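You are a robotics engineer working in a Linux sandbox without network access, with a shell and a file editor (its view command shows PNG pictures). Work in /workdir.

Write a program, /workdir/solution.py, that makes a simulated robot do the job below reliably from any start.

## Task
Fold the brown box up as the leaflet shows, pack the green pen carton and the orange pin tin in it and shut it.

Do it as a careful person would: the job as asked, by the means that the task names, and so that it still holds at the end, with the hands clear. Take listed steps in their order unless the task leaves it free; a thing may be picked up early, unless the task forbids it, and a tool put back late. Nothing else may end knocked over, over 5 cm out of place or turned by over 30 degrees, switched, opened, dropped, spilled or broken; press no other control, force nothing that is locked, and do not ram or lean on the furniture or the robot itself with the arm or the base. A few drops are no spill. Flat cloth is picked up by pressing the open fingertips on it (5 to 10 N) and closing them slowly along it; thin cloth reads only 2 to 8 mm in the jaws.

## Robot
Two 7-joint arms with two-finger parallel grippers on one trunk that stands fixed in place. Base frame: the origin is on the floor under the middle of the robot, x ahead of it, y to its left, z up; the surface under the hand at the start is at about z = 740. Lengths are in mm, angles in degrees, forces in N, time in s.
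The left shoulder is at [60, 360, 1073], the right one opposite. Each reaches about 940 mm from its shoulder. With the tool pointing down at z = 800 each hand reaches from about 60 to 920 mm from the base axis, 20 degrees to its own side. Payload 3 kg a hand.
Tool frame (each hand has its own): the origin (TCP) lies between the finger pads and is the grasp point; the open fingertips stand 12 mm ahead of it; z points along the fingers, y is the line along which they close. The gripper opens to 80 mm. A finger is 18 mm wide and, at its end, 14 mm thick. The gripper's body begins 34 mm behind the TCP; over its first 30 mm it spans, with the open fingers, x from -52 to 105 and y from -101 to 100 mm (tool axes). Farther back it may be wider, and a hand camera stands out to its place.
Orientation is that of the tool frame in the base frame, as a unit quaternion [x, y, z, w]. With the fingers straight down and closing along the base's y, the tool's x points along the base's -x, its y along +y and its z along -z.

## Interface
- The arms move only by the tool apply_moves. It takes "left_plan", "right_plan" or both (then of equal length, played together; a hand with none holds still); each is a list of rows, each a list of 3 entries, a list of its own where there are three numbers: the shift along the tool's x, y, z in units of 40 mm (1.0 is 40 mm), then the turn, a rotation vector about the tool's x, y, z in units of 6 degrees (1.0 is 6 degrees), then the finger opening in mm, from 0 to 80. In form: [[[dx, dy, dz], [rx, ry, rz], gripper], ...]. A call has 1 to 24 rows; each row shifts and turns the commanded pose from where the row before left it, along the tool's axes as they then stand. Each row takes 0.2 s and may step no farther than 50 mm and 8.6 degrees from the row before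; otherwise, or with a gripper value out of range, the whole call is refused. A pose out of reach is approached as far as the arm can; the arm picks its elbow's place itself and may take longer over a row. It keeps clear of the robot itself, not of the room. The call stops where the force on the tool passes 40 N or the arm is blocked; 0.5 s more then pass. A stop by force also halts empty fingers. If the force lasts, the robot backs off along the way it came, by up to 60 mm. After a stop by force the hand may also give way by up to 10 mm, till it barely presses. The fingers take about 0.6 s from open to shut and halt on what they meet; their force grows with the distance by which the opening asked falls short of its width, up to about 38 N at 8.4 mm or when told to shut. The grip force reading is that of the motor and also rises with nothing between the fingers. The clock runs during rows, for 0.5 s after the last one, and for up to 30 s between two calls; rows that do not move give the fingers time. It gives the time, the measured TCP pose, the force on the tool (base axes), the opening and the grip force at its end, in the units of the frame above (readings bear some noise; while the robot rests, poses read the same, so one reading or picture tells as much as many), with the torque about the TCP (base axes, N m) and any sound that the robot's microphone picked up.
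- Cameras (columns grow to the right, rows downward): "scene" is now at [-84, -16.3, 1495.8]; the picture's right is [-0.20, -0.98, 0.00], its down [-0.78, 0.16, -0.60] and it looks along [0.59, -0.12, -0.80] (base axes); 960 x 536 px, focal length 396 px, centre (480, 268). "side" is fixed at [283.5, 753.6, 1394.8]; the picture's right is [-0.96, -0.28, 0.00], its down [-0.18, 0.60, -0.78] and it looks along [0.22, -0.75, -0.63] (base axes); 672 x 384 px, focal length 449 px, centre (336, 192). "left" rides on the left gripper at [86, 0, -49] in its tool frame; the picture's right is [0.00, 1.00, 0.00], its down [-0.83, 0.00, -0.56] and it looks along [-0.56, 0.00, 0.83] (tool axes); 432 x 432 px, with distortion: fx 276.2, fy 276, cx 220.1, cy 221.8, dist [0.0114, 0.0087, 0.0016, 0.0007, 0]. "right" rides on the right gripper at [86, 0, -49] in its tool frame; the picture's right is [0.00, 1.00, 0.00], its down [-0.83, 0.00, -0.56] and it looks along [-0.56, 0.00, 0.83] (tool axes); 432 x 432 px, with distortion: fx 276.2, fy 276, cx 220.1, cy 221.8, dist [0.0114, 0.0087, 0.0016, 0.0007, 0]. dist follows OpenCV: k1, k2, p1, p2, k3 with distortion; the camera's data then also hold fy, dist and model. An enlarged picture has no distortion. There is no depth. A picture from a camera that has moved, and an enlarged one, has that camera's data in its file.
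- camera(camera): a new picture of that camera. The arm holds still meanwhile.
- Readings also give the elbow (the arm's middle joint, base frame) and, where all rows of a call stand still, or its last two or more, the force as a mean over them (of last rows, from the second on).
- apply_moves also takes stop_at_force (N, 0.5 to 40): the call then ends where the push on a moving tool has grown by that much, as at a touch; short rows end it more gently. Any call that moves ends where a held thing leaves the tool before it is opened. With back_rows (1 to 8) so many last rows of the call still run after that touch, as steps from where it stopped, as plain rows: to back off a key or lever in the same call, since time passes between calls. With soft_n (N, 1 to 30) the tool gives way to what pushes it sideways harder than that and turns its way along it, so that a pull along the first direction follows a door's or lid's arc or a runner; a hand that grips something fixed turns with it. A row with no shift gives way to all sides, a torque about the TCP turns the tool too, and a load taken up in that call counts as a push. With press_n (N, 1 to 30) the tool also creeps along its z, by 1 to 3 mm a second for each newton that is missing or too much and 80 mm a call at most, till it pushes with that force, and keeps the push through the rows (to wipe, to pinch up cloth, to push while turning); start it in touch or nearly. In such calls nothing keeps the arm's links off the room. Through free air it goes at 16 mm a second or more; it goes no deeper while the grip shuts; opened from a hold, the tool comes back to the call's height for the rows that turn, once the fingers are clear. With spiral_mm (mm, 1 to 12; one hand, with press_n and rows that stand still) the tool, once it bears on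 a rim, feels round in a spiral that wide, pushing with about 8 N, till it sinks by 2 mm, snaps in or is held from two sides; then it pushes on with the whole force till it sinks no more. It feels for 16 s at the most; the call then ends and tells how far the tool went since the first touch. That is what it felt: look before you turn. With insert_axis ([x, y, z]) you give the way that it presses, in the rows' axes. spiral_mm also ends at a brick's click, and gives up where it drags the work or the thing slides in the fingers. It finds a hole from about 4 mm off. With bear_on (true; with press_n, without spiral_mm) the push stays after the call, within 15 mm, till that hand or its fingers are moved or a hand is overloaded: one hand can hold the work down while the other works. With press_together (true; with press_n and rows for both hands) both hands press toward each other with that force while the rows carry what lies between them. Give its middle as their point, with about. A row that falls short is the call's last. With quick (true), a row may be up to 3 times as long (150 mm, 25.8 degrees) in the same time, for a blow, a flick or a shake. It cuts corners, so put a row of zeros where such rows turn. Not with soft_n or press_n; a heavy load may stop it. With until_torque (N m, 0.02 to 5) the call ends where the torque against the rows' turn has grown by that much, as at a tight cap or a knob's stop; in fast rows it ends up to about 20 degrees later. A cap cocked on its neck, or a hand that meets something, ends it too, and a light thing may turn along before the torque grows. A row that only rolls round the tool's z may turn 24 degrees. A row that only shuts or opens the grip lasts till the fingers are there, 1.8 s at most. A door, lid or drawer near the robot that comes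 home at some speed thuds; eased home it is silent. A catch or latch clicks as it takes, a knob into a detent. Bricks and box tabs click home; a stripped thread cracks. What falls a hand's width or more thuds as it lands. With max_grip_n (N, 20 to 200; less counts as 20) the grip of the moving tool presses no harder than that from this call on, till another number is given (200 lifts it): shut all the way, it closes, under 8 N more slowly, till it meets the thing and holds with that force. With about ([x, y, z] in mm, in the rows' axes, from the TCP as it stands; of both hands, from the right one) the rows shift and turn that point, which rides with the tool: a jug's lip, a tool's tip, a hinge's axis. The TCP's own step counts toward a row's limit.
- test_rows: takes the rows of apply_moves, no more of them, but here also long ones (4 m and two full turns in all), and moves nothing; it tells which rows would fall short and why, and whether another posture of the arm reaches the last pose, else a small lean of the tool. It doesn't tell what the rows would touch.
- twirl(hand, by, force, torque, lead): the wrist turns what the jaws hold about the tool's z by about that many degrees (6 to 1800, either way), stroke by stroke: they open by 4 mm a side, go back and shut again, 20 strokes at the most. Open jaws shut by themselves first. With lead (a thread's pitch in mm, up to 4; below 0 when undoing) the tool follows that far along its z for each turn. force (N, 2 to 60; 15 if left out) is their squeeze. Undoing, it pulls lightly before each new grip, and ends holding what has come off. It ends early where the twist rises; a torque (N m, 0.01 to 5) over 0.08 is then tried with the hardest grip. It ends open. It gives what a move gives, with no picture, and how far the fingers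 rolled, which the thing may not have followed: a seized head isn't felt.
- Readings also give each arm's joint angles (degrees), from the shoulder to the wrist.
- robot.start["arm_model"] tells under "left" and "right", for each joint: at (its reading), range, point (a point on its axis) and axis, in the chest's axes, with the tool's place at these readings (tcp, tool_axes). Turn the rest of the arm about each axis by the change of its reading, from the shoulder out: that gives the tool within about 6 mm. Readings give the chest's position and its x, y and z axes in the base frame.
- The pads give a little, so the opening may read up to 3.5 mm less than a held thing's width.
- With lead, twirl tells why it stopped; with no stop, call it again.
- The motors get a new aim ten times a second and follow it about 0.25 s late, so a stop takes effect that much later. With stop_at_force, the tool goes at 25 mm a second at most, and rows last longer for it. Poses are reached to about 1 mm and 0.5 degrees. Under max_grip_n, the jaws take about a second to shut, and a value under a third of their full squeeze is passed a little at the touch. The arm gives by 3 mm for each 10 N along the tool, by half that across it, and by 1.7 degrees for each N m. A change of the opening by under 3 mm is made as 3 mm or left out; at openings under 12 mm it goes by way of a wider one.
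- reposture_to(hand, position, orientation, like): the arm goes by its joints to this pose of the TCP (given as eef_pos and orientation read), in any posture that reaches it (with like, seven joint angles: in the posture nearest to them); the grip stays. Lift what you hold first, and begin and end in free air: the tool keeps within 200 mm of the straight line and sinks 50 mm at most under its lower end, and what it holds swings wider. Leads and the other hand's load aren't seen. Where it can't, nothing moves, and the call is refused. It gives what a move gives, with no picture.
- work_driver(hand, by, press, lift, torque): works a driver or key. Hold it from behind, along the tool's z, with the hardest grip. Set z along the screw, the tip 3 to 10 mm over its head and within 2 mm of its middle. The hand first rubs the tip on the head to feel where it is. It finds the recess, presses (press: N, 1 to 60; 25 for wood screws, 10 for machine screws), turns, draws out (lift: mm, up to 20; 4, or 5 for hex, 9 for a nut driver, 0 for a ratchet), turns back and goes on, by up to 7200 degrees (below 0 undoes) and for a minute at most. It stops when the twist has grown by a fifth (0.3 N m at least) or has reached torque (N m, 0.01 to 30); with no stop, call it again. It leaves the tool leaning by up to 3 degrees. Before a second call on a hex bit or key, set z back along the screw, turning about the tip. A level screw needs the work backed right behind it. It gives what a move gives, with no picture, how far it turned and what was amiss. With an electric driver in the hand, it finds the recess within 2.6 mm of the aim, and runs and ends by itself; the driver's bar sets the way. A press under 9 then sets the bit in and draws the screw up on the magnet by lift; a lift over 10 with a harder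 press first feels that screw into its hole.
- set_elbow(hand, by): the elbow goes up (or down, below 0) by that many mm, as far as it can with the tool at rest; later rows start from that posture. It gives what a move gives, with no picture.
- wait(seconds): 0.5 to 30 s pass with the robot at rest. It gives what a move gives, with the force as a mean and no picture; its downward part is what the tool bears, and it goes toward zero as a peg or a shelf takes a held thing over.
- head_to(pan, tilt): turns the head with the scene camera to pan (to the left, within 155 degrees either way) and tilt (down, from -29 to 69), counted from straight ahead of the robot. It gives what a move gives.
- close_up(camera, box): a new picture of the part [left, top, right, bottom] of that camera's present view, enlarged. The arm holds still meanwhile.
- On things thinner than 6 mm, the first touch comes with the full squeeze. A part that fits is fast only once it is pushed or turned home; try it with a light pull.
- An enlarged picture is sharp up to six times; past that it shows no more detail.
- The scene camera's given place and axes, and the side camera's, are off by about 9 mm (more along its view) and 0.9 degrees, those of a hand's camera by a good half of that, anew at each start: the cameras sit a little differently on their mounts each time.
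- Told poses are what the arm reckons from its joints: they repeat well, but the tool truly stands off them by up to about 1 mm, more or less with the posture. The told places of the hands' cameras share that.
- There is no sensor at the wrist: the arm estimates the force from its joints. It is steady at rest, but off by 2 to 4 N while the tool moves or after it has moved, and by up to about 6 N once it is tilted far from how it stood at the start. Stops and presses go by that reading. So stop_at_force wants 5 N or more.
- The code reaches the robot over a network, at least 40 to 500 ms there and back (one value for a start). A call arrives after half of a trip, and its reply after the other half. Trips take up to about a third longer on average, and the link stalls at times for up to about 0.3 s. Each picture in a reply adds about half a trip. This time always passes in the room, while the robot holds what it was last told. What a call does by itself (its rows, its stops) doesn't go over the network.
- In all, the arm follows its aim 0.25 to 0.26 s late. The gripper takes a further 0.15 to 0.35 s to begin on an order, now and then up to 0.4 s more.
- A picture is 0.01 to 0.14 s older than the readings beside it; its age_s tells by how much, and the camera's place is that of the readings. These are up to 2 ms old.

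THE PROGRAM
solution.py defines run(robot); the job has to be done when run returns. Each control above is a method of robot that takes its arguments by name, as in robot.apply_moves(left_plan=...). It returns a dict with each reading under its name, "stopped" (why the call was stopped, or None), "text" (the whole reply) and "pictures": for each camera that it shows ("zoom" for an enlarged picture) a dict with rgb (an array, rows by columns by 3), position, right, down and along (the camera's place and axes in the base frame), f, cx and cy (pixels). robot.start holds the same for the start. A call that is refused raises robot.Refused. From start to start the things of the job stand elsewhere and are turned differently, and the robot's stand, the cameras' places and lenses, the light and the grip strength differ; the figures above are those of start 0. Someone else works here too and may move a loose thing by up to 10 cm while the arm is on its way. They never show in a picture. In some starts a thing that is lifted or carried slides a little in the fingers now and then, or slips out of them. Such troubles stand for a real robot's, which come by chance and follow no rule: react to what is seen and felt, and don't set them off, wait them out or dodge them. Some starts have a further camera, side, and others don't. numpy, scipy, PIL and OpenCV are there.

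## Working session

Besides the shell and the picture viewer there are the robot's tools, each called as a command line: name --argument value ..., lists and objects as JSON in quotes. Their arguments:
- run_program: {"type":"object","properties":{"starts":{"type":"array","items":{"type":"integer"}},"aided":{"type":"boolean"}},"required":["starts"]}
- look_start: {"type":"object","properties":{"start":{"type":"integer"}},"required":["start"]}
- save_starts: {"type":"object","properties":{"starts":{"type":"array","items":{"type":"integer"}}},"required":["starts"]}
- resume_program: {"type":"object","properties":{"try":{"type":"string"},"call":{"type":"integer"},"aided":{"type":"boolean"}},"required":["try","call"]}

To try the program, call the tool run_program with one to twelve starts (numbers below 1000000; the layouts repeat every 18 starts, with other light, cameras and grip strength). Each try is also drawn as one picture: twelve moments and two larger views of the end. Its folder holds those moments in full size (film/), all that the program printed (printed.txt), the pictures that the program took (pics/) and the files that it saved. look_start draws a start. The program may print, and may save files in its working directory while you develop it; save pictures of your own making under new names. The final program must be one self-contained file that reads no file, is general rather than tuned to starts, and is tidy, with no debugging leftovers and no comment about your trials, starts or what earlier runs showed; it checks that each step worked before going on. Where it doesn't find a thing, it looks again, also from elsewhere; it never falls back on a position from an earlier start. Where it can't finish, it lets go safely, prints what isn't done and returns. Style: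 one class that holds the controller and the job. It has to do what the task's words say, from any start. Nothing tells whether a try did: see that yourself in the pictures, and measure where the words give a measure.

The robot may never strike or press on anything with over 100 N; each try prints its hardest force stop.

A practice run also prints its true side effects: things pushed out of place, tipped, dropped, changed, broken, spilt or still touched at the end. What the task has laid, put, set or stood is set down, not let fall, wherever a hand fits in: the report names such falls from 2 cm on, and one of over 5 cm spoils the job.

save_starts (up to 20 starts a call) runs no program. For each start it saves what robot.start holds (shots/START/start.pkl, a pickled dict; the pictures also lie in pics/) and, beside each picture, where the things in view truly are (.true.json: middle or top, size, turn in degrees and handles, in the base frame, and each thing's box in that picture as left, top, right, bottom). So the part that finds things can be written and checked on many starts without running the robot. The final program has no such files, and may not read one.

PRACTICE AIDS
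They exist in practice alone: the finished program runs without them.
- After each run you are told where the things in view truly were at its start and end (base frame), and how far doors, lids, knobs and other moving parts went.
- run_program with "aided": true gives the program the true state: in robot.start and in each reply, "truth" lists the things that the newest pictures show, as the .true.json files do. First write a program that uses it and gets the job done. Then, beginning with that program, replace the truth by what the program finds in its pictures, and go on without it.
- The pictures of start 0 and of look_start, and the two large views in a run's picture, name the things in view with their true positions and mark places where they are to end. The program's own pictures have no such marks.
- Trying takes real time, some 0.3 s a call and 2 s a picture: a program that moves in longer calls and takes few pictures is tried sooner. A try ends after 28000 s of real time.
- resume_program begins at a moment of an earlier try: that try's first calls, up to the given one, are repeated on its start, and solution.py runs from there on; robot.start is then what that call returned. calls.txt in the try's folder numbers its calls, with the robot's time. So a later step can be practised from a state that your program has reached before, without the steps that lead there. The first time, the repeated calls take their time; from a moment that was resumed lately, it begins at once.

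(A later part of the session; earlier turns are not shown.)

View /workdir/runs/052_start9/film.png

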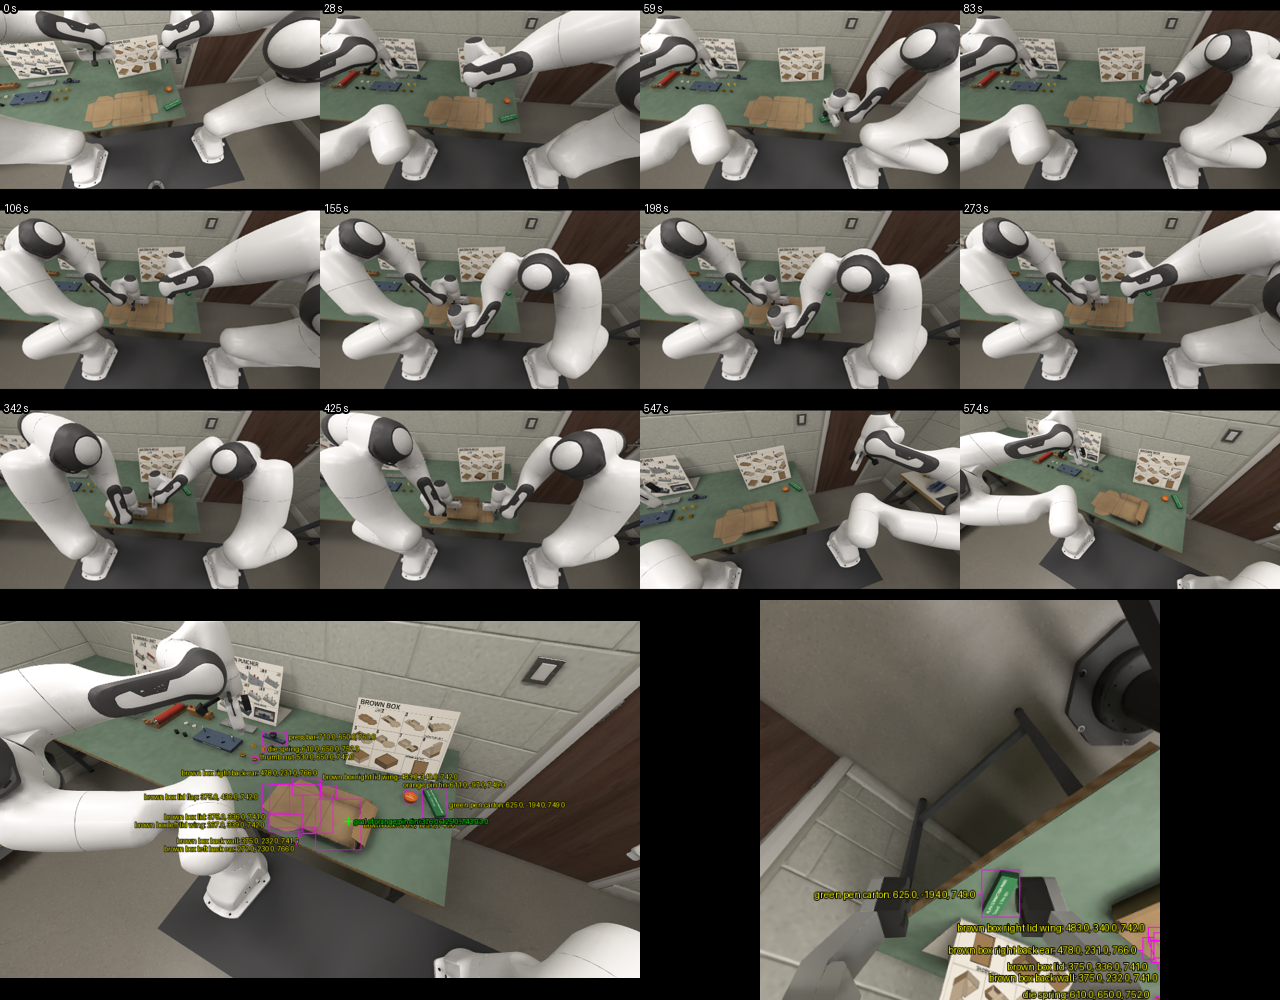

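```bash
cd /workdir && cat dev/j2.py | cut -c1-220; for r in 041 042 043; do echo == $r; cut -c1-170 runs/${r}_start9/printed.txt | head -70; done
```

```text
class Job(Job):
    def lead(s,y,z,t,g,X=0):
        R=rot(EX,t); return s.P(np.array([X,y,z])-R@EY*(g/2+14.5),R@ALONG)
    def cage(s,y,z,t,g,X=0):
        R=rot(EX,t); return s.P(np.array([X,y,z])+R@EY*g/2,R@ALONG)
    def front_wall(s,want=3.4):
        h='right'; L=114.8
        s.hop(h,[0,-81.5-L-5-14.5,8],rot(EX,-2)@ALONG,0,z=40); z0=s.touch(h,.6)-.1; s.firm()
        aim=-81.5-L+1.5*want; s.go(right=[s.lead(-81.5-L-5,z0,-2,0),s.lead(aim,z0,-2,0)],step=2)
        for _ in range(2):
            lag=s.here(h)[0][1]-s.here(h,True)[0][1]
            if lag>want*.8 or s.r['stopped']: break
            aim+=min(6,1.5*(want-lag)); s.go(right=s.lead(aim,z0,-2,0),step=2)
        lag=s.here(h)[0][1]-s.here(h,True)[0][1]; print('lag',lag,'aim',aim,z0)
        polar=lambda r,a,t:s.lead(aim+(L-lag)-r*np.cos(np.radians(a)),z0+r*np.sin(np.radians(a)),t,0)
        r=L-lag
        s.go(right=[polar(r,a,-2+a*.35) for a in(1,2,3,5,8,*range(12,45,4))]); s.mark('a44'); s.call('wait',seconds=2)
        s.B=s.B@pose([0,aim-lag+81.5+L,z0],np.eye(3)); aim=lag-81.5-L; z0=0
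        s.go(right=[polar(r,36,11),polar(r+10,28,11),s.lead(-215,25,5,0)],step=12)
        s.go(right=[s.lead(-215,25,5,44),s.lead(-205,10,1,44),s.lead(-200,3,0,44)],grip={h:44},step=12); s.mark('set')
    def roll(s):
        lead,cage=s.lead,s.cage; G=44
        u=lambda a:np.array([-np.cos(np.radians(a)),np.sin(np.radians(a))])
        def on(fw,wt,t,iw=13,pre=1,d=11):
            p=fw+wt+iw; e=np.array([-81.5,1.5])+55.1*u(fw)+6.8*u(fw+wt)+52.9*u(p)+1.5*u(p-90)-pre*u(fw+wt/2)
            y,z=e-d*u(max(p,90-t)); return lead(y,z+14.5*max(0,np.sin(np.radians(p+t-180))),t,G)
        for w in[[(5,2,0,2,2.5),(7,6,0,5,3),(11,10,0,9,3),(20,14,0,13,3),(27,20,0,14,3)],[(30,32,0,14,3),(31,45,0,14,2),(34,58,5)],[(44,66,12),(56,70,18),(68,72,22)],[(76,76,24),(80,84,24)]]:
            s.go(right=[on(*p) for p in w],step=8); s.mark('up %s'%(w[-1][:2],))
        for y,z,t,g in[(-85,33,20,44),(-84,29,10,41),(-84,26,0,35),(-85,25,-7,29),(-85,25,-7,22)]:
            s.go(right=cage(y,z,t,g),grip={'right':g},step=3,turn=2.5,hold=1); s.mark('g %d'%g)
        for y,z,t,g,c in[(-85,25,-7,18,8),(-84,25,-3,14,8),(-83,25,1,10,8),(-83,25,1,10,0),(-83,25,0,10,8),(-83,18,0,10,8),(-83,9,0,10,8)]:
            s.go(right=cage(y,z,t,g),grip={'right':c},step=1,turn=1,hold=2); s.mark('shut %d %d %d'%(z,t,c)); s.hand('right',s.B)
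        s.go(right=cage(-83,20,0,10)); s.go(right=cage(-86,25,0,20),grip={'right':20},hold=3); s.mark('eased')
        s.go(right=cage(-88,25,0,60),grip={'right':60},hold=3); s.hop('right',[0,-60,85],ALONG,60); s.mark('rolled')
== 041
[  0.7 -77.3  14.7]
#1 t=218.7 dz 2.0 374,117 0.0 0 FW=90 IW=118 LFE=90 LS=88 RFE=90 RS=88 WT=60
     right at [  0.8 -77.2  26.8] cmd [  0.7 -77.3  25. ] ang 0.2 F [-2.8 -4.5 16.1] open 9.8 4.5 
#2 t=220.2 dz 4.0 374,117 0.0 0 FW=90 IW=116 LFE=90 LS=88 RFE=90 RS=88 WT=63
     right at [  1.  -77.   26.5] cmd [  0.7 -77.3  23. ] ang 0.5 F [-4.5 -5.7 20.9] open 10.0 5.5 
#3 t=222.2 dz 6.0 374,117 0.0 0 FW=90 IW=110 LFE=90 LS=88 RFE=90 RS=88 WT=69
     right at [  0.7 -77.2  25.8] cmd [  0.7 -77.3  21. ] ang 0.5 F [-3.4 -6.1 27.7] open 10.2 6.5 
#4 t=223.8 dz 8.0 374,118 0.0 0 FW=90 IW=110 LFE=90 LS=88 RFE=90 RS=88 WT=69
     right at [  0.8 -77.1  25.8] cmd [  0.7 -77.3  19. ] ang 0.5 F [-4.8 -8.8 31.7] open 10.2 6.8 
#5 t=225.3 dz 9.5 374,118 0.0 0 FW=90 IW=109 LFE=90 LS=88 RFE=90 RS=88 WT=69
     right at [  0.9 -77.   25.7] cmd [  0.7 -77.3  17.5] ang 0.5 F [-5.  -6.4 32.8] open 10.2 6.9 
  STOP#6 stopped in row 4 (right hand): the force [[-0.0, 1.0, -1.0], [0.0, 0.0, 3.0]]
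#6 t=227.4 dz 11.0 374,118 0.0 0 FW=90 IW=111 LFE=90 LS=88 RFE=90 RS=88 WT=69
     right at [  1.  -77.1  26. ] cmd [  1.  -77.1  26. ] ang 0.0 F [0.1 0.4 3.2] open 9.2 4.7 stopped in row 4 (right hand): the force on the tool passed 
#7 t=228.3 back 374,118 0.0 0 FW=90 IW=111 LFE=90 LS=88 RFE=90 RS=88 WT=69
#8 t=230.5 eased 374,114 0.0 0 FW=89 IW=106 LFE=90 LS=88 RFE=90 RS=88 WT=60
#11 t=234.3 rolled 373,131 0.0 0 FW=52 IW=68 LFE=88 LS=84 RFE=86 RS=82 WT=38
== 042
[  1.2 -77.   13.6]
start [90.0, 69.2, 109.6, 88.3, 88.3] 10.2 6.8 [-3.4, -6.1, 27.7]
g 0 [90.1, 70.4, 109.7, 88.4, 88.4] 9.0 25.0 [-2.4, -4.7, 21.8]
g 5 [90.0, 70.4, 109.6, 88.4, 88.4] 9.2 15.1 [0.3, 1.7, 0.1]
g 0 [90.0, 70.4, 109.7, 88.4, 88.4] 9.0 25.1 [-1.9, 0.4, 0.3]
g 6 [90.0, 70.3, 109.7, 88.4, 88.4] 9.2 10.4 [-1.3, -0.6, -0.4]
dy -2 [90.0, 71.3, 108.8, 88.4, 88.4] 9.2 10.4 [-2.7, -1.3, 20.6]
dy -4 [89.9, 72.6, 107.5, 88.5, 88.5] 9.2 10.7 [-1.2, 2.8, 22.0]
dy 2 [90.1, 75.5, 104.7, 88.6, 88.6] 9.2 10.4 [-3.0, -7.5, 24.3]
dy 4 [90.0, 78.6, 101.7, 88.7, 88.7] 9.2 10.6 [1.0, -8.4, 21.5]
dy 0 [89.7, 79.8, 100.6, 88.8, 88.8] 9.5 10.7 [0.8, 3.1, 16.2]
#11 t=242.4 back 373,118 0.0 0 FW=90 IW=100 LFE=90 LS=89 RS=89 WT=80
#12 t=244.3 eased 372,117 0.0 0 FW=90 IW=100 LFE=90 LS=89 RS=89 WT=79
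#15 t=248.4 rolled 372,118 0.0 0 FW=90 IW=103 LFE=90 LS=89 RS=89 WT=76
== 043
start [89.7, 76.1, 103.0, 88.6, 88.6] 60.5 0.2 [-0.8, -0.7, -1.2] [  2.2 -61.2  84.7]
z 14.0 [89.7, 75.5, 103.6, 88.6, 88.6] 40.5 0.1 [-1.7, 0.1, -0.4] [ -0.2 -70.5  14.1]
z 11.0 [89.8, 75.3, 103.7, 88.6, 88.6] 40.5 0.0 [-0.7, -1.8, 4.0] [  0.3 -69.5  13. ]
z 9.0 [90.1, 75.4, 103.6, 88.6, 88.6] 40.5 0.0 [-1.2, -1.6, 6.5] [  0.4 -69.2  12.9]
z 7.0 [90.1, 78.3, 100.8, 88.7, 88.7] 40.5 0.1 [-1.8, -1.5, 10.5] [  0.3 -69.1  12.6]
  !#6 heard: click, click
z 5.0 [90.5, 80.2, 99.0, 88.8, 88.8] 40.5 0.0 [-3.1, -4.6, 18.9] [  0.4 -68.6  12.3]
z 3.5 [90.5, 81.1, 98.0, 88.8, 88.8] 40.5 0.1 [0.4, -1.3, 16.6] [  0.4 -68.6  12.2]
z 2.0 [90.5, 84.7, 94.5, 89.0, 89.0] 40.5 0.0 [-0.5, -3.1, 22.8] [  0.5 -68.   11.8]
45.5, 26.5, 84.7]
right_elbow: [280.9, -254.0, 1289.0]
right joints allow a turn about the tool's z of: [110.0, -310.0]
chest position: [-0.3, -0.2, 1073.1]
chest axes: [[1.0, 0.0, 0.0003], [0.0, 1.0, 0.0001], [-0.0003, -0.0001, 1.0]]
head pan, tilt: [-8.5, 56.7]
stops so far: 1, the hardest at 40 N
#10 t=264.4 rolled 373,118 0.0 0 FW=90 IW=94 LFE=90 LS=89 RS=89 WT=85
#15 t=270.0  373,118 0.0 0 FW=90 IW=94 LFE?=90 LS=89 RS=89 WT=85
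```

```bash
cd /workdir && for r in 034 035 036 037 038 039 040; do echo == $r; cut -c1-150 runs/${r}_start9/printed.txt | grep -v '^ *right at' | head -24; done; sed -n 1,200p sim.py | cut -c1-200
```

```text
== 034
#3 t=178.3 curl 375,117 0.0 1 IW=70 WT=13 LBE=-8 FW=13 RFE=86 LFE=90
#4 t=180.9 caged 375,117 0.0 0 IW=102 WT=11 LBE=-8 FW=60 RFE=102 LFE=92 LS=84
#5 t=183.2 wall up 375,117 0.0 0 IW=92 WT=8 LBE=-8 FW=86 RFE=89 LFE=90 LS=84 RS=82
#6 t=185.2 g 42 375,117 0.0 0 IW=103 WT=9 LBE=-8 FW=90 RFE=90 LFE=90 LS=84 RS=82
#7 t=187.1 g 38 375,117 0.0 0 IW=113 WT=13 LBE=-8 FW=90 RFE=90 LFE=90 LS=84 RS=83
#8 t=189.5 g 29 375,117 0.0 0 IW=116 WT=25 LBE=-8 FW=90 RFE=90 LFE=90 LS=85 RS=85
#9 t=192.2 g 20 375,117 0.0 0 IW=121 WT=39 LBE=-8 FW=90 RFE=90 LFE=90 LS=87 RS=87
#10 t=193.7 g 11 375,116 0.0 0 IW=123 WT=47 LBE=-8 FW=90 RFE=90 LFE=90 LS=87 RS=87
#11 t=195.5 g 11 375,116 0.0 0 IW=121 WT=53 LBE=-8 FW=90 RFE=90 LFE=90 LS=88 RS=88
#12 t=197.0 g 11 375,116 0.0 0 IW=120 WT=55 LBE=-8 FW=90 RFE=90 LFE=90 LS=88 RS=88
#13 t=198.4 g 11 375,116 0.0 0 IW=120 WT=56 LBE=-8 FW=90 RFE=90 LFE=90 LS=88 RS=88
#14 t=199.9 g 0 375,116 0.0 0 IW=121 WT=59 LBE=-8 FW=90 RFE=90 LFE=90 LS=88 RS=88
#17 t=206.0 rolled 375,115 0.0 0 IW=72 WT=32 LBE=-8 FW=52 RFE=86 LFE=89 LS=84 RS?=88
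#22 t=211.4  375,116 0.0 0 IW=72 WT=32 LBE?=-8 FW=52 RFE=86 LFE=89 LS=84 RS=82
== 035
   z 0.3 lag 2.9 over 4.8 kept 1.9#13 t=178.4  374,117 0.0 0 RFE=86 RS?=82 LBE=-8 FW=15 WT=13 LFE=90 IW=12
#17 t=185.2 up 375,117 0.0 0 RFE=86 RS?=82 LBE=-8 LFE=90
#18 t=187.2 up 375,117 0.0 0 RFE=86 RS?=82 LBE=-8 LFE=90
#19 t=189.1 up 375,116 0.0 0 RFE=86 RS?=82 LBE=-8 LFE=90 LS=84
#21 t=195.4 open 375,116 0.0 0 RFE=86 RS?=82 LBE=-8 LFE=90 LS=84
#22 t=196.8 over 375,116 0.0 0 RFE=86 RS?=82 LBE=-8 LFE=90 LS=84
#23 t=198.1 over 375,116 0.0 0 RFE=86 RS?=82 LBE=-8 LFE=90 LS=84
#24 t=200.1 wall up 375,116 0.0 0 RFE=86 RS=82 LBE=-8 LFE=90 LS=84
#25 t=202.0 g 42 375,116 0.0 0 RFE=86 RS=82 LBE=-8 LFE=90 LS=84
#26 t=204.0 g 38 375,116 0.0 0 RFE=86 RS=82 LBE=-8 LFE=90 LS=84
#27 t=205.9 g 29 375,116 0.0 0 RFE=86 RS=82 LBE=-8 LFE=90 LS=84
#28 t=207.6 g 20 375,116 0.0 0 RFE=86 RS=82 LBE=-8 LFE=90 LS=84
#29 t=209.2 g 11 375,116 0.0 0 RFE=86 RS=82 LBE=-8 LFE=90 LS=84
#30 t=210.9 g 0 375,116 0.0 0 RFE=86 RS=82 LBE=-8 LFE=90 LS=84
#33 t=215.4 rolled 375,116 0.0 0 RFE=86 RS?=82 LBE=-8 LFE=90 LS=84
#38 t=220.9  374,116 0.0 0 RFE=86 RS=82 LBE?=-8 LFE=90 LS=84
== 036
lag 3.4514381911179157 aim -191.20000000000002 0.0048452406423265815
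#11 t=175.6 a 20 375,116 0.0 0 RFE=86 RS?=82 LBE=-8 FW=10 WT=9 LFE=90 IW=9
#12 t=177.1 a 36 375,116 0.0 0 RFE=86 RS?=82 LBE=-8 FW=22 WT=14 LFE=90 IW=13
#13 t=178.7 a 52 375,116 0.0 0 RFE=86 RS?=82 LBE=-8 FW=37 WT=16 LFE=90 IW=14
#14 t=180.5 up 375,116 0.0 0 RFE=86 RS?=82 LBE=-8 FW=23 WT=66 LFE=90 IW=15
#15 t=182.2 up 375,116 0.0 0 RFE=86 RS=82 LBE=-8 FW=35 WT=83 LFE=90 IW=14
#17 t=188.7 open 375,116 0.0 0 RFE=86 RS=82 LBE=-8 FW=20 WT=72 LFE=90 IW=6
#18 t=190.0 over 375,116 0.0 0 RFE=86 RS?=82 LBE=-8 FW=26 WT=91 LFE=90 IW=10 LS=84
#19 t=191.1 over 375,116 0.0 0 RFE=87 RS=82 LBE=-8 FW=19 WT=115 LFE=90 IW=11 LS?=84
#20 t=192.9 wall up 375,116 0.0 0 RFE=122 RS=78 LBE=-8 FW=31 WT=126 LFE=123 IW=9 LS=79
#21 t=194.9 g 42 375,116 0.0 0 RFE=113 RS=76 LBE=-8 FW=23 WT=137 LFE=114 IW=9 LS=76
#22 t=196.8 g 38 375,116 0.0 0 RFE=108 RS=75 LBE=-8 FW=16 WT=144 LFE=108 IW=9 LS=76
#23 t=198.7 g 29 375,116 0.0 0 RFE=106 RS=75 LBE=-8 FW=11 WT=150 LFE=106 IW=9 LS=76
#24 t=200.5 g 20 375,116 0.0 0 RFE=105 RS=75 LBE=-8 FW=10 WT=151 LFE=105 IW=9 LS=76
#25 t=202.0 g 11 375,116 0.0 0 RFE=108 RS=75 LBE=-8 FW=11 WT=152 LFE=108 IW=9 LS=76
#26 t=203.8 g 0 375,116 0.0 0 RFE=103 RS=75 LBE=-8 FW=8 WT=153 LFE=103 IW=9 LS=76
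#29 t=208.3 rolled 375,116 0.0 0 RFE=86 RS?=75 LBE=-8 FW=17 WT=90 LFE=90 IW=4 LS=76
#34 t=214.2  375,116 0.0 0 RFE=86 RS=75 LBE?=-8 FW=17 WT=90 LFE=90 IW=4 LS=76
== 037
lag 3.1514856049084017 aim -191.20000000000002 0.004845226109526729
#11 t=175.6 a 20 374,116 0.0 0 RFE=86 RS?=82 LBE=-8 FW=10 WT=10 LFE=90 IW=9
#12 t=177.1 a 36 374,116 0.0 0 RFE=86 RS?=82 LBE=-8 FW=22 WT=13 LFE=90 IW=12
#13 t=178.7 a 52 375,116 0.0 0 RFE=86 RS?=82 LBE=-8 FW=10 WT=-1 LFE=90
#14 t=180.2 a 68 375,116 0.0 0 RFE=86 RS?=82 LBE=-8 FW=10 WT=-1 LFE=90
#15 t=181.8 a 84 375,116 0.0 0 RFE=86 RS?=82 LBE=-8 FW=10 WT=-1 LFE=90
#16 t=182.9 up 375,116 0.0 0 RFE=86 RS?=82 LBE=-8 FW=10 WT=-1 LFE=90 LS=84
#17 t=184.4 up 375,116 0.0 0 RFE=86 RS=82 LBE=-8 FW=10 WT=-1 LFE=90 LS?=84
#19 t=190.8 over 375,116 0.0 0 RFE=86 RS?=82 LBE=-8 FW=10 WT=-1 LFE=90 LS=84
#20 t=192.3 over 375,116 0.0 0 RFE=86 RS=82 LBE=-8 FW=10 WT=-1 LFE=90 LS?=84
#21 t=193.8 over 375,116 0.0 0 RFE=86 RS=82 LBE=-8 FW=10 WT=-1 LFE=90 LS=84
#22 t=195.8 open 375,116 0.0 0 RFE=86 RS=82 LBE=-8 FW=10 WT=-1 LFE=90 LS=84
#23 t=197.3 g 34 375,116 0.0 0 RFE=86 RS=82 LBE=-8 FW=10 WT=-1 LFE=90 LS=84
#24 t=199.0 g 42 375,116 0.0 0 RFE=86 RS=82 LBE=-8 FW=10 WT=-1 LFE=90 LS=84
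#25 t=201.0 g 38 375,116 0.0 0 RFE=86 RS=82 LBE=-8 FW=10 WT=-1 LFE=90 LS=84
#26 t=203.0 g 29 375,116 0.0 0 RFE=86 RS=82 LBE=-8 FW=10 WT=-1 LFE=90 LS=84
#27 t=204.7 g 20 375,116 0.0 0 RFE=86 RS=82 LBE=-8 FW=10 WT=-1 LFE=90 LS=84
#28 t=206.3 g 11 375,116 0.0 0 RFE=86 RS=82 LBE=-8 FW=10 WT=-1 LFE=90 LS=84
#29 t=208.1 g 0 375,116 0.0 0 RFE=86 RS=82 LBE=-8 FW=10 WT=-1 LFE=90 LS=84
#32 t=212.6 rolled 375,116 0.0 0 RFE=86 RS?=82 LBE=-8 FW=10 WT=-1 LFE=90 LS=84
#37 t=218.3  374,116 0.0 0 RFE=86 RS=82 LBE?=-8 FW=10 WT=-1 LFE=90 LS=84
== 038
lag 3.675985894502304 aim -191.20000000000002 0.004181285000240814
#11 t=176.8 a44 374,116 0.0 0 RFE=86 RS?=82 LBE=-8 FW=28 WT=17 LFE=90 IW=14
#13 t=182.3 set 374,116 0.0 0 RFE=86 RS?=82 LBE=-8 FW=10 WT=5 LFE=90
  STOP#14 stopped in row 2 (right hand): the force [[2.0, 1.0, 1.0], [-0.0, 1.0, 2.0]]
#14 t=183.5 a30 374,116 0.0 0 RFE=86 RS?=82 LBE=-8 FW=10 WT=5 LFE=90
#15 t=185.6 a60 375,136 0.0 3 BW=2 RFE=86 RS?=82 LBE=-8 FW=35 WT=13 LFE=89 IW=8 LS=84
#16 t=187.5 up 374,146 0.0 1 RFE=86 RS?=82 LBE=-8 FW=53 WT=12 LFE=89 IW=7 LS=84
#17 t=190.1 up 375,183 0.0 0 RFE=85 RS=81 LBE=-8 FW=45 WT=10 LFE=89 IW=5 LS=84
#19 t=196.1 over 375,193 0.0 0 RFE=85 RS=81 LBE=-8 FW=44 WT=10 LFE=89 IW=5 LS=84
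#20 t=197.5 over 375,206 0.0 0 RFE=85 RS=81 LBE=-8 FW=42 WT=9 LFE=89 IW=4 LS=84
#21 t=199.0 over 375,219 0.0 0 RFE=85 RS=81 LBE=-8 FW=37 WT=8 LFE=89 IW=4 LS=84
#22 t=201.0 open 375,226 0.0 0 RFE=85 RS=81 LBE=-8 FW=35 WT=8 LFE=89 IW=3 LS=84
#23 t=202.6 g 34 375,233 0.0 0 RFE=85 RS=81 LBE=-8 FW=37 WT=9 LFE=89 IW=4 LS=84
#24 t=204.3 g 42 375,251 0.0 0 RFE=85 RS=81 LBE=-8 FW=32 WT=8 LFE=89 IW=3 LS=84
#25 t=206.2 g 38 375,262 0.0 0 RFE=85 RS=81 LBE=-8 FW=24 WT=6 LFE=89 IW=2 LS=84
#26 t=208.2 g 29 375,262 0.0 0 RFE=85 RS=81 LBE=-8 FW=24 WT=6 LFE=89 IW=1 LS=84
#27 t=209.9 g 20 375,262 0.0 0 RFE=85 RS=81 LBE=-8 FW=24 WT=6 LFE=89 IW=1 LS=84
#28 t=211.4 g 11 375,262 0.0 0 RFE=85 RS=81 LBE=-8 FW=24 WT=6 LFE=89 IW=1 LS=84
#29 t=213.2 g 0 375,262 0.0 0 RFE=85 RS=81 LBE=-8 FW=24 WT=6 LFE=89 IW=1 LS=84
#32 t=217.7 rolled 375,262 0.0 0 RFE=85 RS=81 LBE=-8 FW=23 WT=6 LFE=89 IW=1 LS=84
#37 t=223.8  375,262 0.0 0 RFE=85 RS=81 LBE=-8 FW=23 WT=6 LFE=89 IW=1 LS=84
== 039
lag 3.1514856049084017 aim -191.20000000000002 0.004845226109526729
#11 t=176.8 a44 374,116 0.0 0 RFE=86 RS?=82 LBE=-8 FW=29 WT=15 LFE=90 IW=14
#14 t=183.6 set 375,116 0.0 0 RFE=86 RS?=82 LBE=-8 FW=10 LFE=90
#15 t=186.5 up (30, 13) 375,117 0.0 2 BW=2 RFE=86 RS?=82 LBE=-8 FW=33 WT=9 LFE=90 IW=8
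#16 t=189.6 up (74, 13) 375,117 0.0 2 BW=2 RFE=87 RS?=82 LBE=-8 FW=78 WT=7 LFE=90 IW=6
#17 t=192.0 over 375,117 0.0 1 BW=1 RFE=105 RS?=82 LBE=-8 FW=92 WT=18 LFE=112 IW=13 LS=84
#18 t=194.2 over 375,117 0.0 0 RFE=112 RS=81 LBE=-8 FW=93 WT=55 LFE=118 IW=11 LS=82
#19 t=195.3 over 375,117 0.0 0 RFE=114 RS=82 LBE=-8 FW=93 WT=63 LFE=117 IW=12 LS=81
#20 t=197.1 g 42 375,117 0.0 0 RFE=115 RS=82 LBE=-8 FW=93 WT=63 LFE=117 IW=17 LS=82
  STOP#21 stopped in row 2 (right hand): the force [[-2.0, 4.0, 14.0], [-1.0, 1.0, 6.0]]
#21 t=198.2 g 40 376,120 0.0 0 RFE=108 RS=83 LBE=-8 FW=92 WT=62 LFE=107 IW=15 LS=82
  STOP#22 stopped in row 9 (right hand): the force [[2.0, 2.0, 1.0], [2.0, -0.0, 5.0]]
#22 t=200.6 g 36 376,120 0.0 0 RFE=101 RS=87 LBE=-8 FW=91 WT=68 LFE=97 IW=32 LS=86
#23 t=203.6 g 29 376,118 0.0 0 RFE=90 RS=90 LBE=-8 FW=89 WT=97 LFE=90 IW=54 LS=90
#24 t=205.8 g 20 375,116 0.0 0 RFE=90 RS=90 LBE=-8 FW=89 WT=96 LFE=90 IW=64 LS=90
#25 t=207.4 g 11 375,113 0.0 0 RFE=90 RS=89 LBE=-8 FW=89 WT=90 LFE=90 IW=73 LS=89
#26 t=208.7 g 0 375,113 0.0 0 RFE=90 RS=89 LBE=-8 FW=90 WT=87 LFE=90 IW=76 LS=89
#27 t=210.1 g 13 376,113 0.0 0 RFE=90 RS=89 LBE=-8 FW=90 WT=84 LFE=90 IW=79 LS=89
  STOP#28 stopped in row 5 (right hand): the force [[1.0, -0.0, 1.0], [0.0, 1.0, 1.0]]
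#28 t=211.7 g 13 376,115 0.0 0 RFE=90 RS=89 LBE=-8 FW=89 WT=81 LFE=90 IW=86 LS=89
  STOP#29 stopped in row 7 (right hand): the force [[1.0, 0.0, 1.0], [-0.0, 1.0, 0.0]]
#29 t=213.8 g 13 376,116 0.0 0 RFE=90 RS=88 LBE=-8 FW=89 WT=75 LFE=90 IW=96 LS=88
  STOP#30 stopped in row 3 (left hand): the force  [[1.0, 2.0, 2.0], [-1.0, -1.0, 1.0]]
#32 t=217.6 rolled 375,127 0.0 0 RFE=86 RS=82 LBE=-8 FW=52 WT=52 LFE=88 IW=49 LS?=84
== 040
lag 3.351387680072037 aim -191.20000000000002 0.20484524064237206
#11 t=176.8 a44 374,116 0.0 0 FW=30 IW=14 LFE=90 RFE=86 RS?=82 WT=14
#14 t=183.6 set 374,116 0.0 0 FW=11 LFE=90 RFE=86 RS?=82
#15 t=186.7 up (27, 20) 375,117 0.0 0 FW=36 IW=12 LFE=90 RFE=86 RS?=82 WT=12
#16 t=188.8 up (34, 58) 375,117 0.0 0 FW=47 IW=14 LFE=90 RFE=86 RS?=82 WT=35
#17 t=191.4 up (68, 72) 375,117 0.0 0 FW=80 IW=12 LFE=90 LS=84 RFE=88 RS?=82 WT=56
#18 t=192.9 up (80, 84) 375,117 0.0 0 FW=91 IW=19 LFE=102 LS?=84 RFE=99 RS=83 WT=58
#19 t=195.1 g 44 375,117 0.0 0 FW=91 IW=58 LFE=99 LS=84 RFE=97 RS=84 WT=47
#20 t=196.8 g 41 375,117 0.0 0 FW=90 IW=73 LFE=94 LS=85 RFE=94 RS=85 WT=52
#21 t=198.6 g 35 375,117 0.0 0 FW=91 IW=89 LFE=93 LS=86 RFE=93 RS=86 WT=52
  STOP#22 stopped in row 4 (right hand): the force [[0.0, 1.0, 0.0], [-1.0, -2.0, 0.0]]
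#22 t=200.2 g 29 375,118 0.0 0 FW=90 IW=100 LFE=91 LS=86 RFE=91 RS=86 WT=52
  STOP#23 stopped in row 3 (right hand): the held  [[-0.0, 1.0, 0.0], [1.0, -1.0, 2.0]]
#23 t=201.5 g 22 374,120 0.0 0 FW=90 IW=113 LFE=90 LS=87 RFE=90 RS=87 WT=56
#24 t=203.8 shut 25 -7 8 374,120 0.0 0 FW=90 IW=121 LFE=90 LS=88 RFE=90 RS=88 WT=58
#25 t=205.7 shut 25 -3 8 374,118 0.0 0 FW=90 IW=120 LFE=90 LS=88 RFE=90 RS=88 WT=60
#26 t=207.7 shut 25 1 8 374,117 0.0 0 FW=90 IW=119 LFE=90 LS=88 RFE=90 RS=88 WT=59
#27 t=210.2 shut 25 1 0 374,117 0.0 0 FW=90 IW=120 LFE=90 LS=88 RFE=90 RS=88 WT=60
#28 t=211.5 shut 25 0 8 374,117 0.0 1 FW=90 IW=119 LFE=90 LS=88 RFE=90 RS=88 WT=60
#29 t=214.1 shut 18 0 8 374,117 0.0 0 FW=90 IW=119 LFE=90 LS=88 RFE=90 RS=88 WT=59
#30 t=217.1 shut 9 0 8 374,117 0.0 0 FW=90 IW=119 LFE=90 LS=88 RFE=90 RS=88 WT=60
#32 t=219.6 eased 374,113 0.0 3 BW=2 FW=89 IW=113 LFE=90 LS=88 RFE=90 RS=88 WT=50
#35 t=223.5 rolled 373,128 0.0 0 FW=52 IW=70 LFE=88 LS?=84 RFE=86 RS=81 WT=33
#40 t=228.8  373,128 0.0 0 FW=52 IW=70 LFE=88 LS=84 RFE=86 RS=81 WT=33
"""Own rough model of the blank and two floating hands, for designing motions."""
import numpy as np, mujoco, cv2
from scipy.spatial.transform import Rotation as Rot
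from scipy.spatial import ConvexHull
exec(open('/workdir/dev/lib0.py').read().split('class Dev')[0]); exec(open('/workdir/dev/kin.py').read())
def rect(x0,x1,y0,y1): return [(x0,y0),(x1,y0),(x1,y1),(x0,y1)]
PAN={'floor':(None,None,None,0,[rect(-91.5,91.5,-73,81.5),rect(-91.5,91.5,-81.5,-77.5),rect(-32.5,32.5,-77.5,-73),rect(69,91.5,-77.5,-73),rect(-91.5,-69,-77.5,-73)]),
 'front wall':('floor',(0,-81.5),(-1,0),186,[rect(-93,93,-136.6,-81.5)]),
 'wall top':('front wall',(0,-136.6),(-1,0),178,[rect(-89,89,-143.4,-136.6)]),
 'inner wall':('wall top',(0,-143.4),(-1,0),174,[rect(-87,87,-196.3,-143.4),rect(34,68,-199.3,-196.3),rect(-68,-34,-199.3,-196.3)]),
 'back wall':('floor',(0,81.5),(1,0),183,[rect(-91.5,91.5,81.5,136.6)]),
 'lid':('back wall',(0,136.6),(1,0),174,[rect(-87,87,136.6,289.7)]),
 'lid flap':('lid',(0,289.7),(1,0),164,[[(-82,289.7),(82,289.7),(70.5,335.5),(-70.5,335.5)]])}
for n,g in(('left',-1),('right',1)):
    PAN[n+' side']=('floor',(g*91.5,0),(0,-g),157,[rect(g*91.5,g*146.7,-78.3,78.3)])
    for m,k in(('front',-1),('back',1)):
        PAN[f'{n} {m} ear']=(n+' side',(g*120,k*78.3),(k,0),70,[[(g*x,k*y) for x,y in[(94.5,78.3),(145,78.3),(145,117),(135,137),(94.5,137)]]])
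    PAN[n+' lid wing']=('lid',(g*87,200),(0,-g),139,[[(g*x,y) for x,y in[(87,142),(100,145),(112,152),(123,164),(130,178),(134.5,193),(134.5,263),(87,281)]]])
def boxv(x0,x1,y0,y1,z0,z1): return [(x,y,z) for x in(x0,x1) for y in(y0,y1) for z in(z0,z1)]
HAND={'body':boxv(-21,21,-100,100,-34,-35)+boxv(-32,32,-101,101,-60,-100),'blk':boxv(-52,-30,-15,15,-44,-95),
 'cam':[(89,y,-41.5) for y in(-13,13)]+[(105,y,-61) for y in(-13,13)]+[(68,y,-56) for y in(-13,13)]+[(84,y,-76) for y in(-13,13)],
 'wrist':[(44*np.cos(a),44*np.sin(a),z) for a in np.arange(8)*np.pi/4 for z in(-100,-230)]}
FING={'tip':boxv(-8.75,8.75,0,14.5,-5,12.3),'shank':boxv(-8.75,8.75,1.5,14.5,-5,-5.1)+boxv(-10.5,10.5,4,26,-33,-34)}
class Refused(Exception): pass
class Local:
    Refused=Refused
    def __init__(s,x=500,y=80,yaw=0,mu=.5,muf=1.15,mut=.4,k=4.0,angles=None,kin=True,goods=((402,-390,144),(562,-385,0)),latch=True):
        s.meshes={}; s.kin=kin; s.latch=latch
        def geom(name,V,**a):
            V=np.array(V,float)/1000; V=V[ConvexHull(V).vertices]; s.meshes[name]=V
            lo,hi=V.min(0),V.max(0); at=' '.join(f'{k}="{v}"' for k,v in a.items())
            if len(V)==8 and all(np.all((np.abs(V[:,i]-lo[i])<1e-9)|(np.abs(V[:,i]-hi[i])<1e-9)) for i in range(3)):
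                return f'<geom name="{name}" type="box" pos="{" ".join(map(str,(lo+hi)/2))}" size="{" ".join(map(str,(hi-lo)/2))}" {at}/>'
            assets.append(f'<mesh name="{name}" vertex="{" ".join(map(str,V.ravel()))}"/>'); return f'<geom name="{name}" type="mesh" mesh="{name}" {at}/>'
        assets=[]
        def body(n):
            par,pv,ax,L,polys=PAN[n]
            t=f'<body name="{n}"'+(f' pos="{x/1000} {y/1000} .7415" euler="0 0 {yaw}"><freejoint/>' if par is None else f'><joint name="{n}" pos="{pv[0]/1000} {pv[1]/1000} 0" axis="{ax[0]} {ax[1]} 0" 
            for i,p in enumerate(polys): t+=geom(f'{n}:{i}',[(a,b,z) for a,b in p for z in(-1.5,1.5)],density=165,friction=f'{mu} 0 0')
            return t+''.join(body(c) for c in PAN if PAN[c][0]==n)+'</body>'
        w=body('floor'); act=''; eq=''
        s.cmd={'left':pose([533,156,980],DOWN),'right':pose([535,-237,1013],DOWN)}
        s.j={'left':np.array([16.2,1.2,7.1,131.6,-.1,47.1,23.7]),'right':np.array([9.1,-5.6,5.3,134.3,.7,51.3,14.])}
        for h in HANDS:
            w+=f'<body name="{h}" gravcomp="1" pos="{" ".join(map(str,s.cmd[h][:3,3]/1000))}" quat="0 0 1 0"><freejoint name="{h}"/><inertial pos="0 0 0" mass="3" diaginertia=".03 .03 .03"/>'
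            for n,V in HAND.items(): w+=geom(f'{h}/{n}',V,friction=f'{muf} 0 0')
            for f,g in(('p',1),('m',-1)):
                w+=f'<body gravcomp="1"><joint name="{h}{f}" type="slide" axis="0 {g} 0" range="0 .04" damping="150" armature="1"/>'
                for n,V in FING.items(): w+=geom(f'{h}/{n}{f}',np.array(V)*[1,g,1],mass=.02,friction=f'{muf} 0 0',contype=2 if h=='left' else 4,conaffinity=5 if h=='left' else 3)
                w+='</body>'; act+=f'<position joint="{h}{f}" kp="9000" forcerange="-35 35"/>'
            w+='</body>'; eq+=f'<joint joint1="{h}p" joint2="{h}m" solref=".004 1"/>'
        for (n,V,m),(gx,gy,ga) in zip((('green pen carton',boxv(-70,70,-21,21,-9,9),.04),('orange pin tin',[(27*np.cos(a),27*np.sin(a),z) for a in np.arange(16)*np.pi/8 for z in(-9,9)],.04)),goods):
            w+=f'<body name="{n}" pos="{gx/1000} {gy/1000} .749" euler="0 0 {ga}"><freejoint/>'+geom(n,V,mass=m,friction='.5 0 0')+'</body>'
        xml=f'<mujoco><option timestep=".001" integrator="implicitfast" cone="elliptic" impratio="10"/><default><geom solref=".004 1" solimp=".95 .99 .001"/></default><asset>{"".join(assets)}</asset><
        s.m=m=mujoco.MjModel.from_xml_string(xml); s.d=d=mujoco.MjData(m)
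        s.names=[n for n in PAN if n!='floor']; s.qa=np.array([m.joint(n).qposadr[0] for n in s.names]); s.da=np.array([m.joint(n).dofadr[0] for n in s.names]); s.k0=np.array([m.joint(n).stiffness[0] 
        s.ja=np.array([m.joint(n).id for n in s.names]); s.amax=np.array([(angles or {}).get(n,0)/.62+6 for n in s.names])
        for n,a in (angles or {}).items(): d.qpos[m.joint(n).qposadr[0]]=np.radians(a); m.qpos_spring[m.joint(n).qposadr[0]]=np.radians(a)/1.113
        s.grip={h:80. for h in HANDS}; s.aim=dict(s.cmd); s.F={h:np.zeros(3) for h in HANDS}
        for h in HANDS: d.qpos[m.joint(h+'p').qposadr[0]]=d.qpos[m.joint(h+'m').qposadr[0]]=.04
        s.hb={h:(m.body(h).id,m.joint(h).qposadr[0],m.joint(h).dofadr[0]) for h in HANDS}
        s.gb={n:m.geom(n).bodyid[0] for n in s.meshes}; s.hull={n:ConvexHull(V) for n,V in s.meshes.items()}
        s.frames=[]; s.touch={}; s.minclear=(999,); s.warn=set(); s.clicked=False
        mujoco.mj_forward(m,d); s.run(.1); s.start=s.read()
    def at(s,h):
        q=s.d.qpos[s.hb[h][1]:][:7]; return pose(q[:3]*1000,Rot.from_quat(q[[4,5,6,3]]).as_matrix())
    def run(s,T,to=None,stop=None):
        m,d=s.m,s.d; n=int(round(T/.004)); A=dict(s.aim); to=to or {}
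        W={h:Rot.from_matrix(A[h][:3,:3].T@to[h][:3,:3]).as_rotvec() if h in to else np.zeros(3) for h in HANDS}
        Q={h:Rot.from_matrix(A[h][:3,:3]).as_quat()[[3,0,1,2]] for h in HANDS}; e=np.zeros(3); f6=np.zeros(6)
        for i in range(n):
            u=(i+1)/n
            for k,h in enumerate(HANDS):
                b,qa,va=s.hb[h]; p=A[h][:3,3]+(to[h][:3,3]-A[h][:3,3])*u if h in to else A[h][:3,3]
                v=(to[h][:3,3]-A[h][:3,3])/1000/T if h in to else 0
                q=Q[h].copy(); mujoco.mju_quatIntegrate(q,W[h],u); mujoco.mju_subQuat(e,q,d.qpos[qa+3:qa+7])
                F=2600*(p/1000-d.qpos[qa:qa+3]); s.F[h]=-F
                d.qfrc_applied[va:va+3]=F+150*(v-d.qvel[va:va+3]); d.qfrc_applied[va+3:va+6]=34*e+1.8*(W[h]/T-d.qvel[va+3:va+6])
                d.ctrl[2*k:2*k+2]+=np.clip(s.grip[h]/2000-d.ctrl[2*k],-.0003,.0003) if d.time>0 else .04
            mujoco.mj_step(m,d,4)
            a=np.degrees(d.qpos[s.qa]); r=np.degrees(m.qpos_spring[s.qa])
            for bound,tau in((8+.5*np.abs(a),.1),(5.3+.44*np.abs(a),3.)): r+=(np.clip(r,a-bound,a+bound)-r)*.004/tau
            s.amax=np.maximum(s.amax,np.abs(a)); kk=s.k0*16/np.maximum(16,8+.5*s.amax)*(1+.0015*s.amax); m.jnt_stiffness[s.ja]=kk; m.dof_damping[s.da]=kk*.03
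            m.qpos_spring[s.qa]=np.radians(r); m.dof_frictionloss[s.da]=kk*np.radians(np.abs(r))*.113+1e-5
            if s.latch and not s.clicked and np.all(np.abs(a[:3]-90)<[5,11,12]) and abs(a[:3].sum()-270)<2:
                s.clicked=True; s.heard='heard: click, click'
            if s.clicked:
                m.qpos_spring[s.qa[:3]]=np.pi/2
                m.jnt_stiffness[s.ja[:3]]=5; m.dof_damping[s.da[:3]]=.05
            if i%10==0:
                for c in range(d.ncon):
                    g=sorted(m.geom(x).name for x in d.contact[c].geom); t=[x for x in g if '/' in x]
                    if t and(len(t)==2 or 'tip' not in t[0]):
                        mujoco.mj_contactForce(m,d,c,f6); key=' x '.join(x.split(':')[0] for x in g); s.touch[key]=max(s.touch.get(key,0),round(float(f6[0]),1))
            if any(np.linalg.norm(s.F[h]-(stop[1][h] if stop else 0))>(stop[0] if stop else 40) for h in to):
                for h in HANDS: s.aim[h]=s.cmd[h]=s.at(h)
                return True
        s.aim.update(to)
    def read(s,stopped=None):
        d,m=s.d,s.m; r={'t':d.time,'stopped':stopped,'text':(stopped or '')+s.heard,'pictures':{}}
        s.heard=''
        for h in HANDS:
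            T=s.at(h); r.update({h+'_eef_pos':T[:3,3].round(1).tolist(),h+'_orientation':Rot.from_matrix(T[:3,:3]).as_quat().tolist(),h+'_contact_force':s.F[h].round(1).tolist(),h+'_opening':round(200
        r['truth']=[]
        for n,b in(('brown box','floor'),('green pen carton',)*2,('orange pin tin',)*2):
            R=d.body(b).xmat.reshape(3,3); r['truth'].append(dict(name=n,centre=(d.body(b).xpos*1000).round().tolist(),yaw=round(np.degrees(np.arctan2(R[1,0],R[0,0]))),tilt=round(np.degrees(np.arccos(
        r['truth']+=[dict(name='brown box '+n,now=round(float(np.degrees(d.qpos[a])),1)) for n,a in zip(s.names,s.qa)]
        return r
    def track(s):
        if not s.kin: return
        for h in HANDS:
            s.j[h],ok=ik(h,s.cmd[h],s.j[h],8)
            if not ok: s.warn.add(h+' out of reach')
            mg=np.minimum(s.j[h]-LIM[:,0],LIM[:,1]-s.j[h])
            if mg.min()<4: s.warn.add(f'{h} joint {mg.argmin()+1} at limit')
        s.minclear=min(s.minclear,clear(s.j['left'],s.j['right']))
    def apply_moves(s,left_plan=None,right_plan=None,stop_at_force=None,**k):
        P={h:p for h,p in(('left',left_plan),('right',right_plan)) if p}; stop=(stop_at_force,dict(s.F)) if stop_at_force else None
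        for i in range(len(next(iter(P.values())))):
            T=.2
            for h,p in P.items():
                sh,tu,g=p[i]; sh=np.array(sh)*40; assert np.linalg.norm(sh)<=50 and np.linalg.norm(tu)*6<=(24 if abs(tu[0])+abs(tu[1])+np.abs(sh).sum()<1e-3 else 8.6) and 0<=g<=80
                s.cmd[h]=s.cmd[h]@pose(sh,Rot.from_rotvec(np.array(tu)*6,degrees=True).as_matrix()); s.grip[h]=g
                if stop: T=max(T,np.linalg.norm(sh)/25)
            s.track()
            if s.run(T,{h:s.cmd[h] for h in P},stop): s.run(.5); return s.read('stopped: force')
            if s.film and int(s.d.time/s.film)>len(s.frames)-s.f0: s.snap()
        s.run(.7); return s.read()
    film=0; f0=0; heard=''
    def wait(s,seconds): s.run(seconds); return s.read()
    def reposture_to(s,hand,position,orientation,like=None):
        T=pose(position,Rot.from_quat(orientation).as_matrix()); s.cmd[hand]=T; s.run(2.5,{hand:T}); s.run(.5)
        s.j[hand]=ik(hand,T,like if like is not None else s.j[hand])[0]; return s.read()
    def report(s):
        if s.touch or s.warn or s.minclear[0]<15: print('      touches',s.touch,s.warn or '','clear %.0f'%s.minclear[0],*s.minclear[1:])
        s.touch={}; s.warn=set(); s.minclear=(999,)
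    def snap(s,tag=''):
        d=s.d; fl=d.body('floor'); R=fl.xmat.reshape(3,3); B=pose(fl.xpos*1000,rot(EZ,np.degrees(np.arctan2(R[1,0],R[0,0])))); tris=[]
        for n,V in s.meshes.items():
            if 'wrist' in n: continue
            b=s.gb[n]; Rb=d.xmat[b].reshape(3,3); Wd=(V@Rb.T*1000+d.xpos[b]*1000-B[:3,3])@B[:3,:3]; H=s.hull[n]
            col=(200,150,150) if n.startswith('left/') else (150,150,210) if n.startswith('right/') else (60,140,40) if 'green' in n else (30,120,240) if 'orange' in n else (60,170,210) if 'ear' in n 
            N=H.equations[:,:3]@Rb.T@B[:3,:3]
            for t,nn in zip(H.simplices,N): tris.append((Wd[t],nn,col,'/' in n))
        s.frames.append((f'{d.time:.1f} {tag}',tris))
def draw(frames,file,views=((-125,35),),centre=(0,0,50),scale=.8,size=(330,250),cols=4):
    ims=[]
    for tag,tris in frames:
        for az,el in views:
            e=np.array([np.cos(np.radians(az))*np.cos(np.radians(el)),np.sin(np.radians(az))*np.cos(np.radians(el)),np.sin(np.radians(el))]); r=np.cross(EZ,e); r/=np.linalg.norm(r); u=np.cross(e,r)
            im=np.full((size[1],size[0],3),255,np.uint8); zb=np.full(im.shape[:2],-1e9); yy,xx=np.mgrid[:size[1],:size[0]]; hand=np.zeros_like(im); hz=zb.copy()
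            for V,n,col,ish in tris:
                if n@e<.01: continue
                V=V-centre; P=np.c_[V@r*scale+size[0]/2,size[1]/2-V@u*scale]; mk=np.zeros(zb.shape,np.uint8); cv2.fillConvexPoly(mk,(P*8).astype(np.int32),1,shift=3); mk=mk>0
                z=np.clip((n@V[0]-(n@r)*(xx[mk]-size[0]/2)/scale-(n@u)*(size[1]/2-yy[mk])/scale)/(n@e),(V@e).min(),(V@e).max())
                Z,I=(hz,hand) if ish else (zb,im); w=z>Z[mk]; Z[yy[mk][w],xx[mk][w]]=z[w]; I[yy[mk][w],xx[mk][w]]=np.array(col)*(.65+.35*n@np.array([-.35,-.55,.75]))
            f=hz>zb; im[f]=(im[f]*.35+hand[f]*.65); cv2.putText(im,tag,(3,12),0,.4,(0,0,0)); im[-1]=0; im[:,-1]=0; ims.append(im)
    ims+=[ims[0]*0]*(-len(ims)%cols)
    cv2.imwrite(file,np.vstack([np.hstack(ims[i:i+cols]) for i in range(0,len(ims),cols)]))
```

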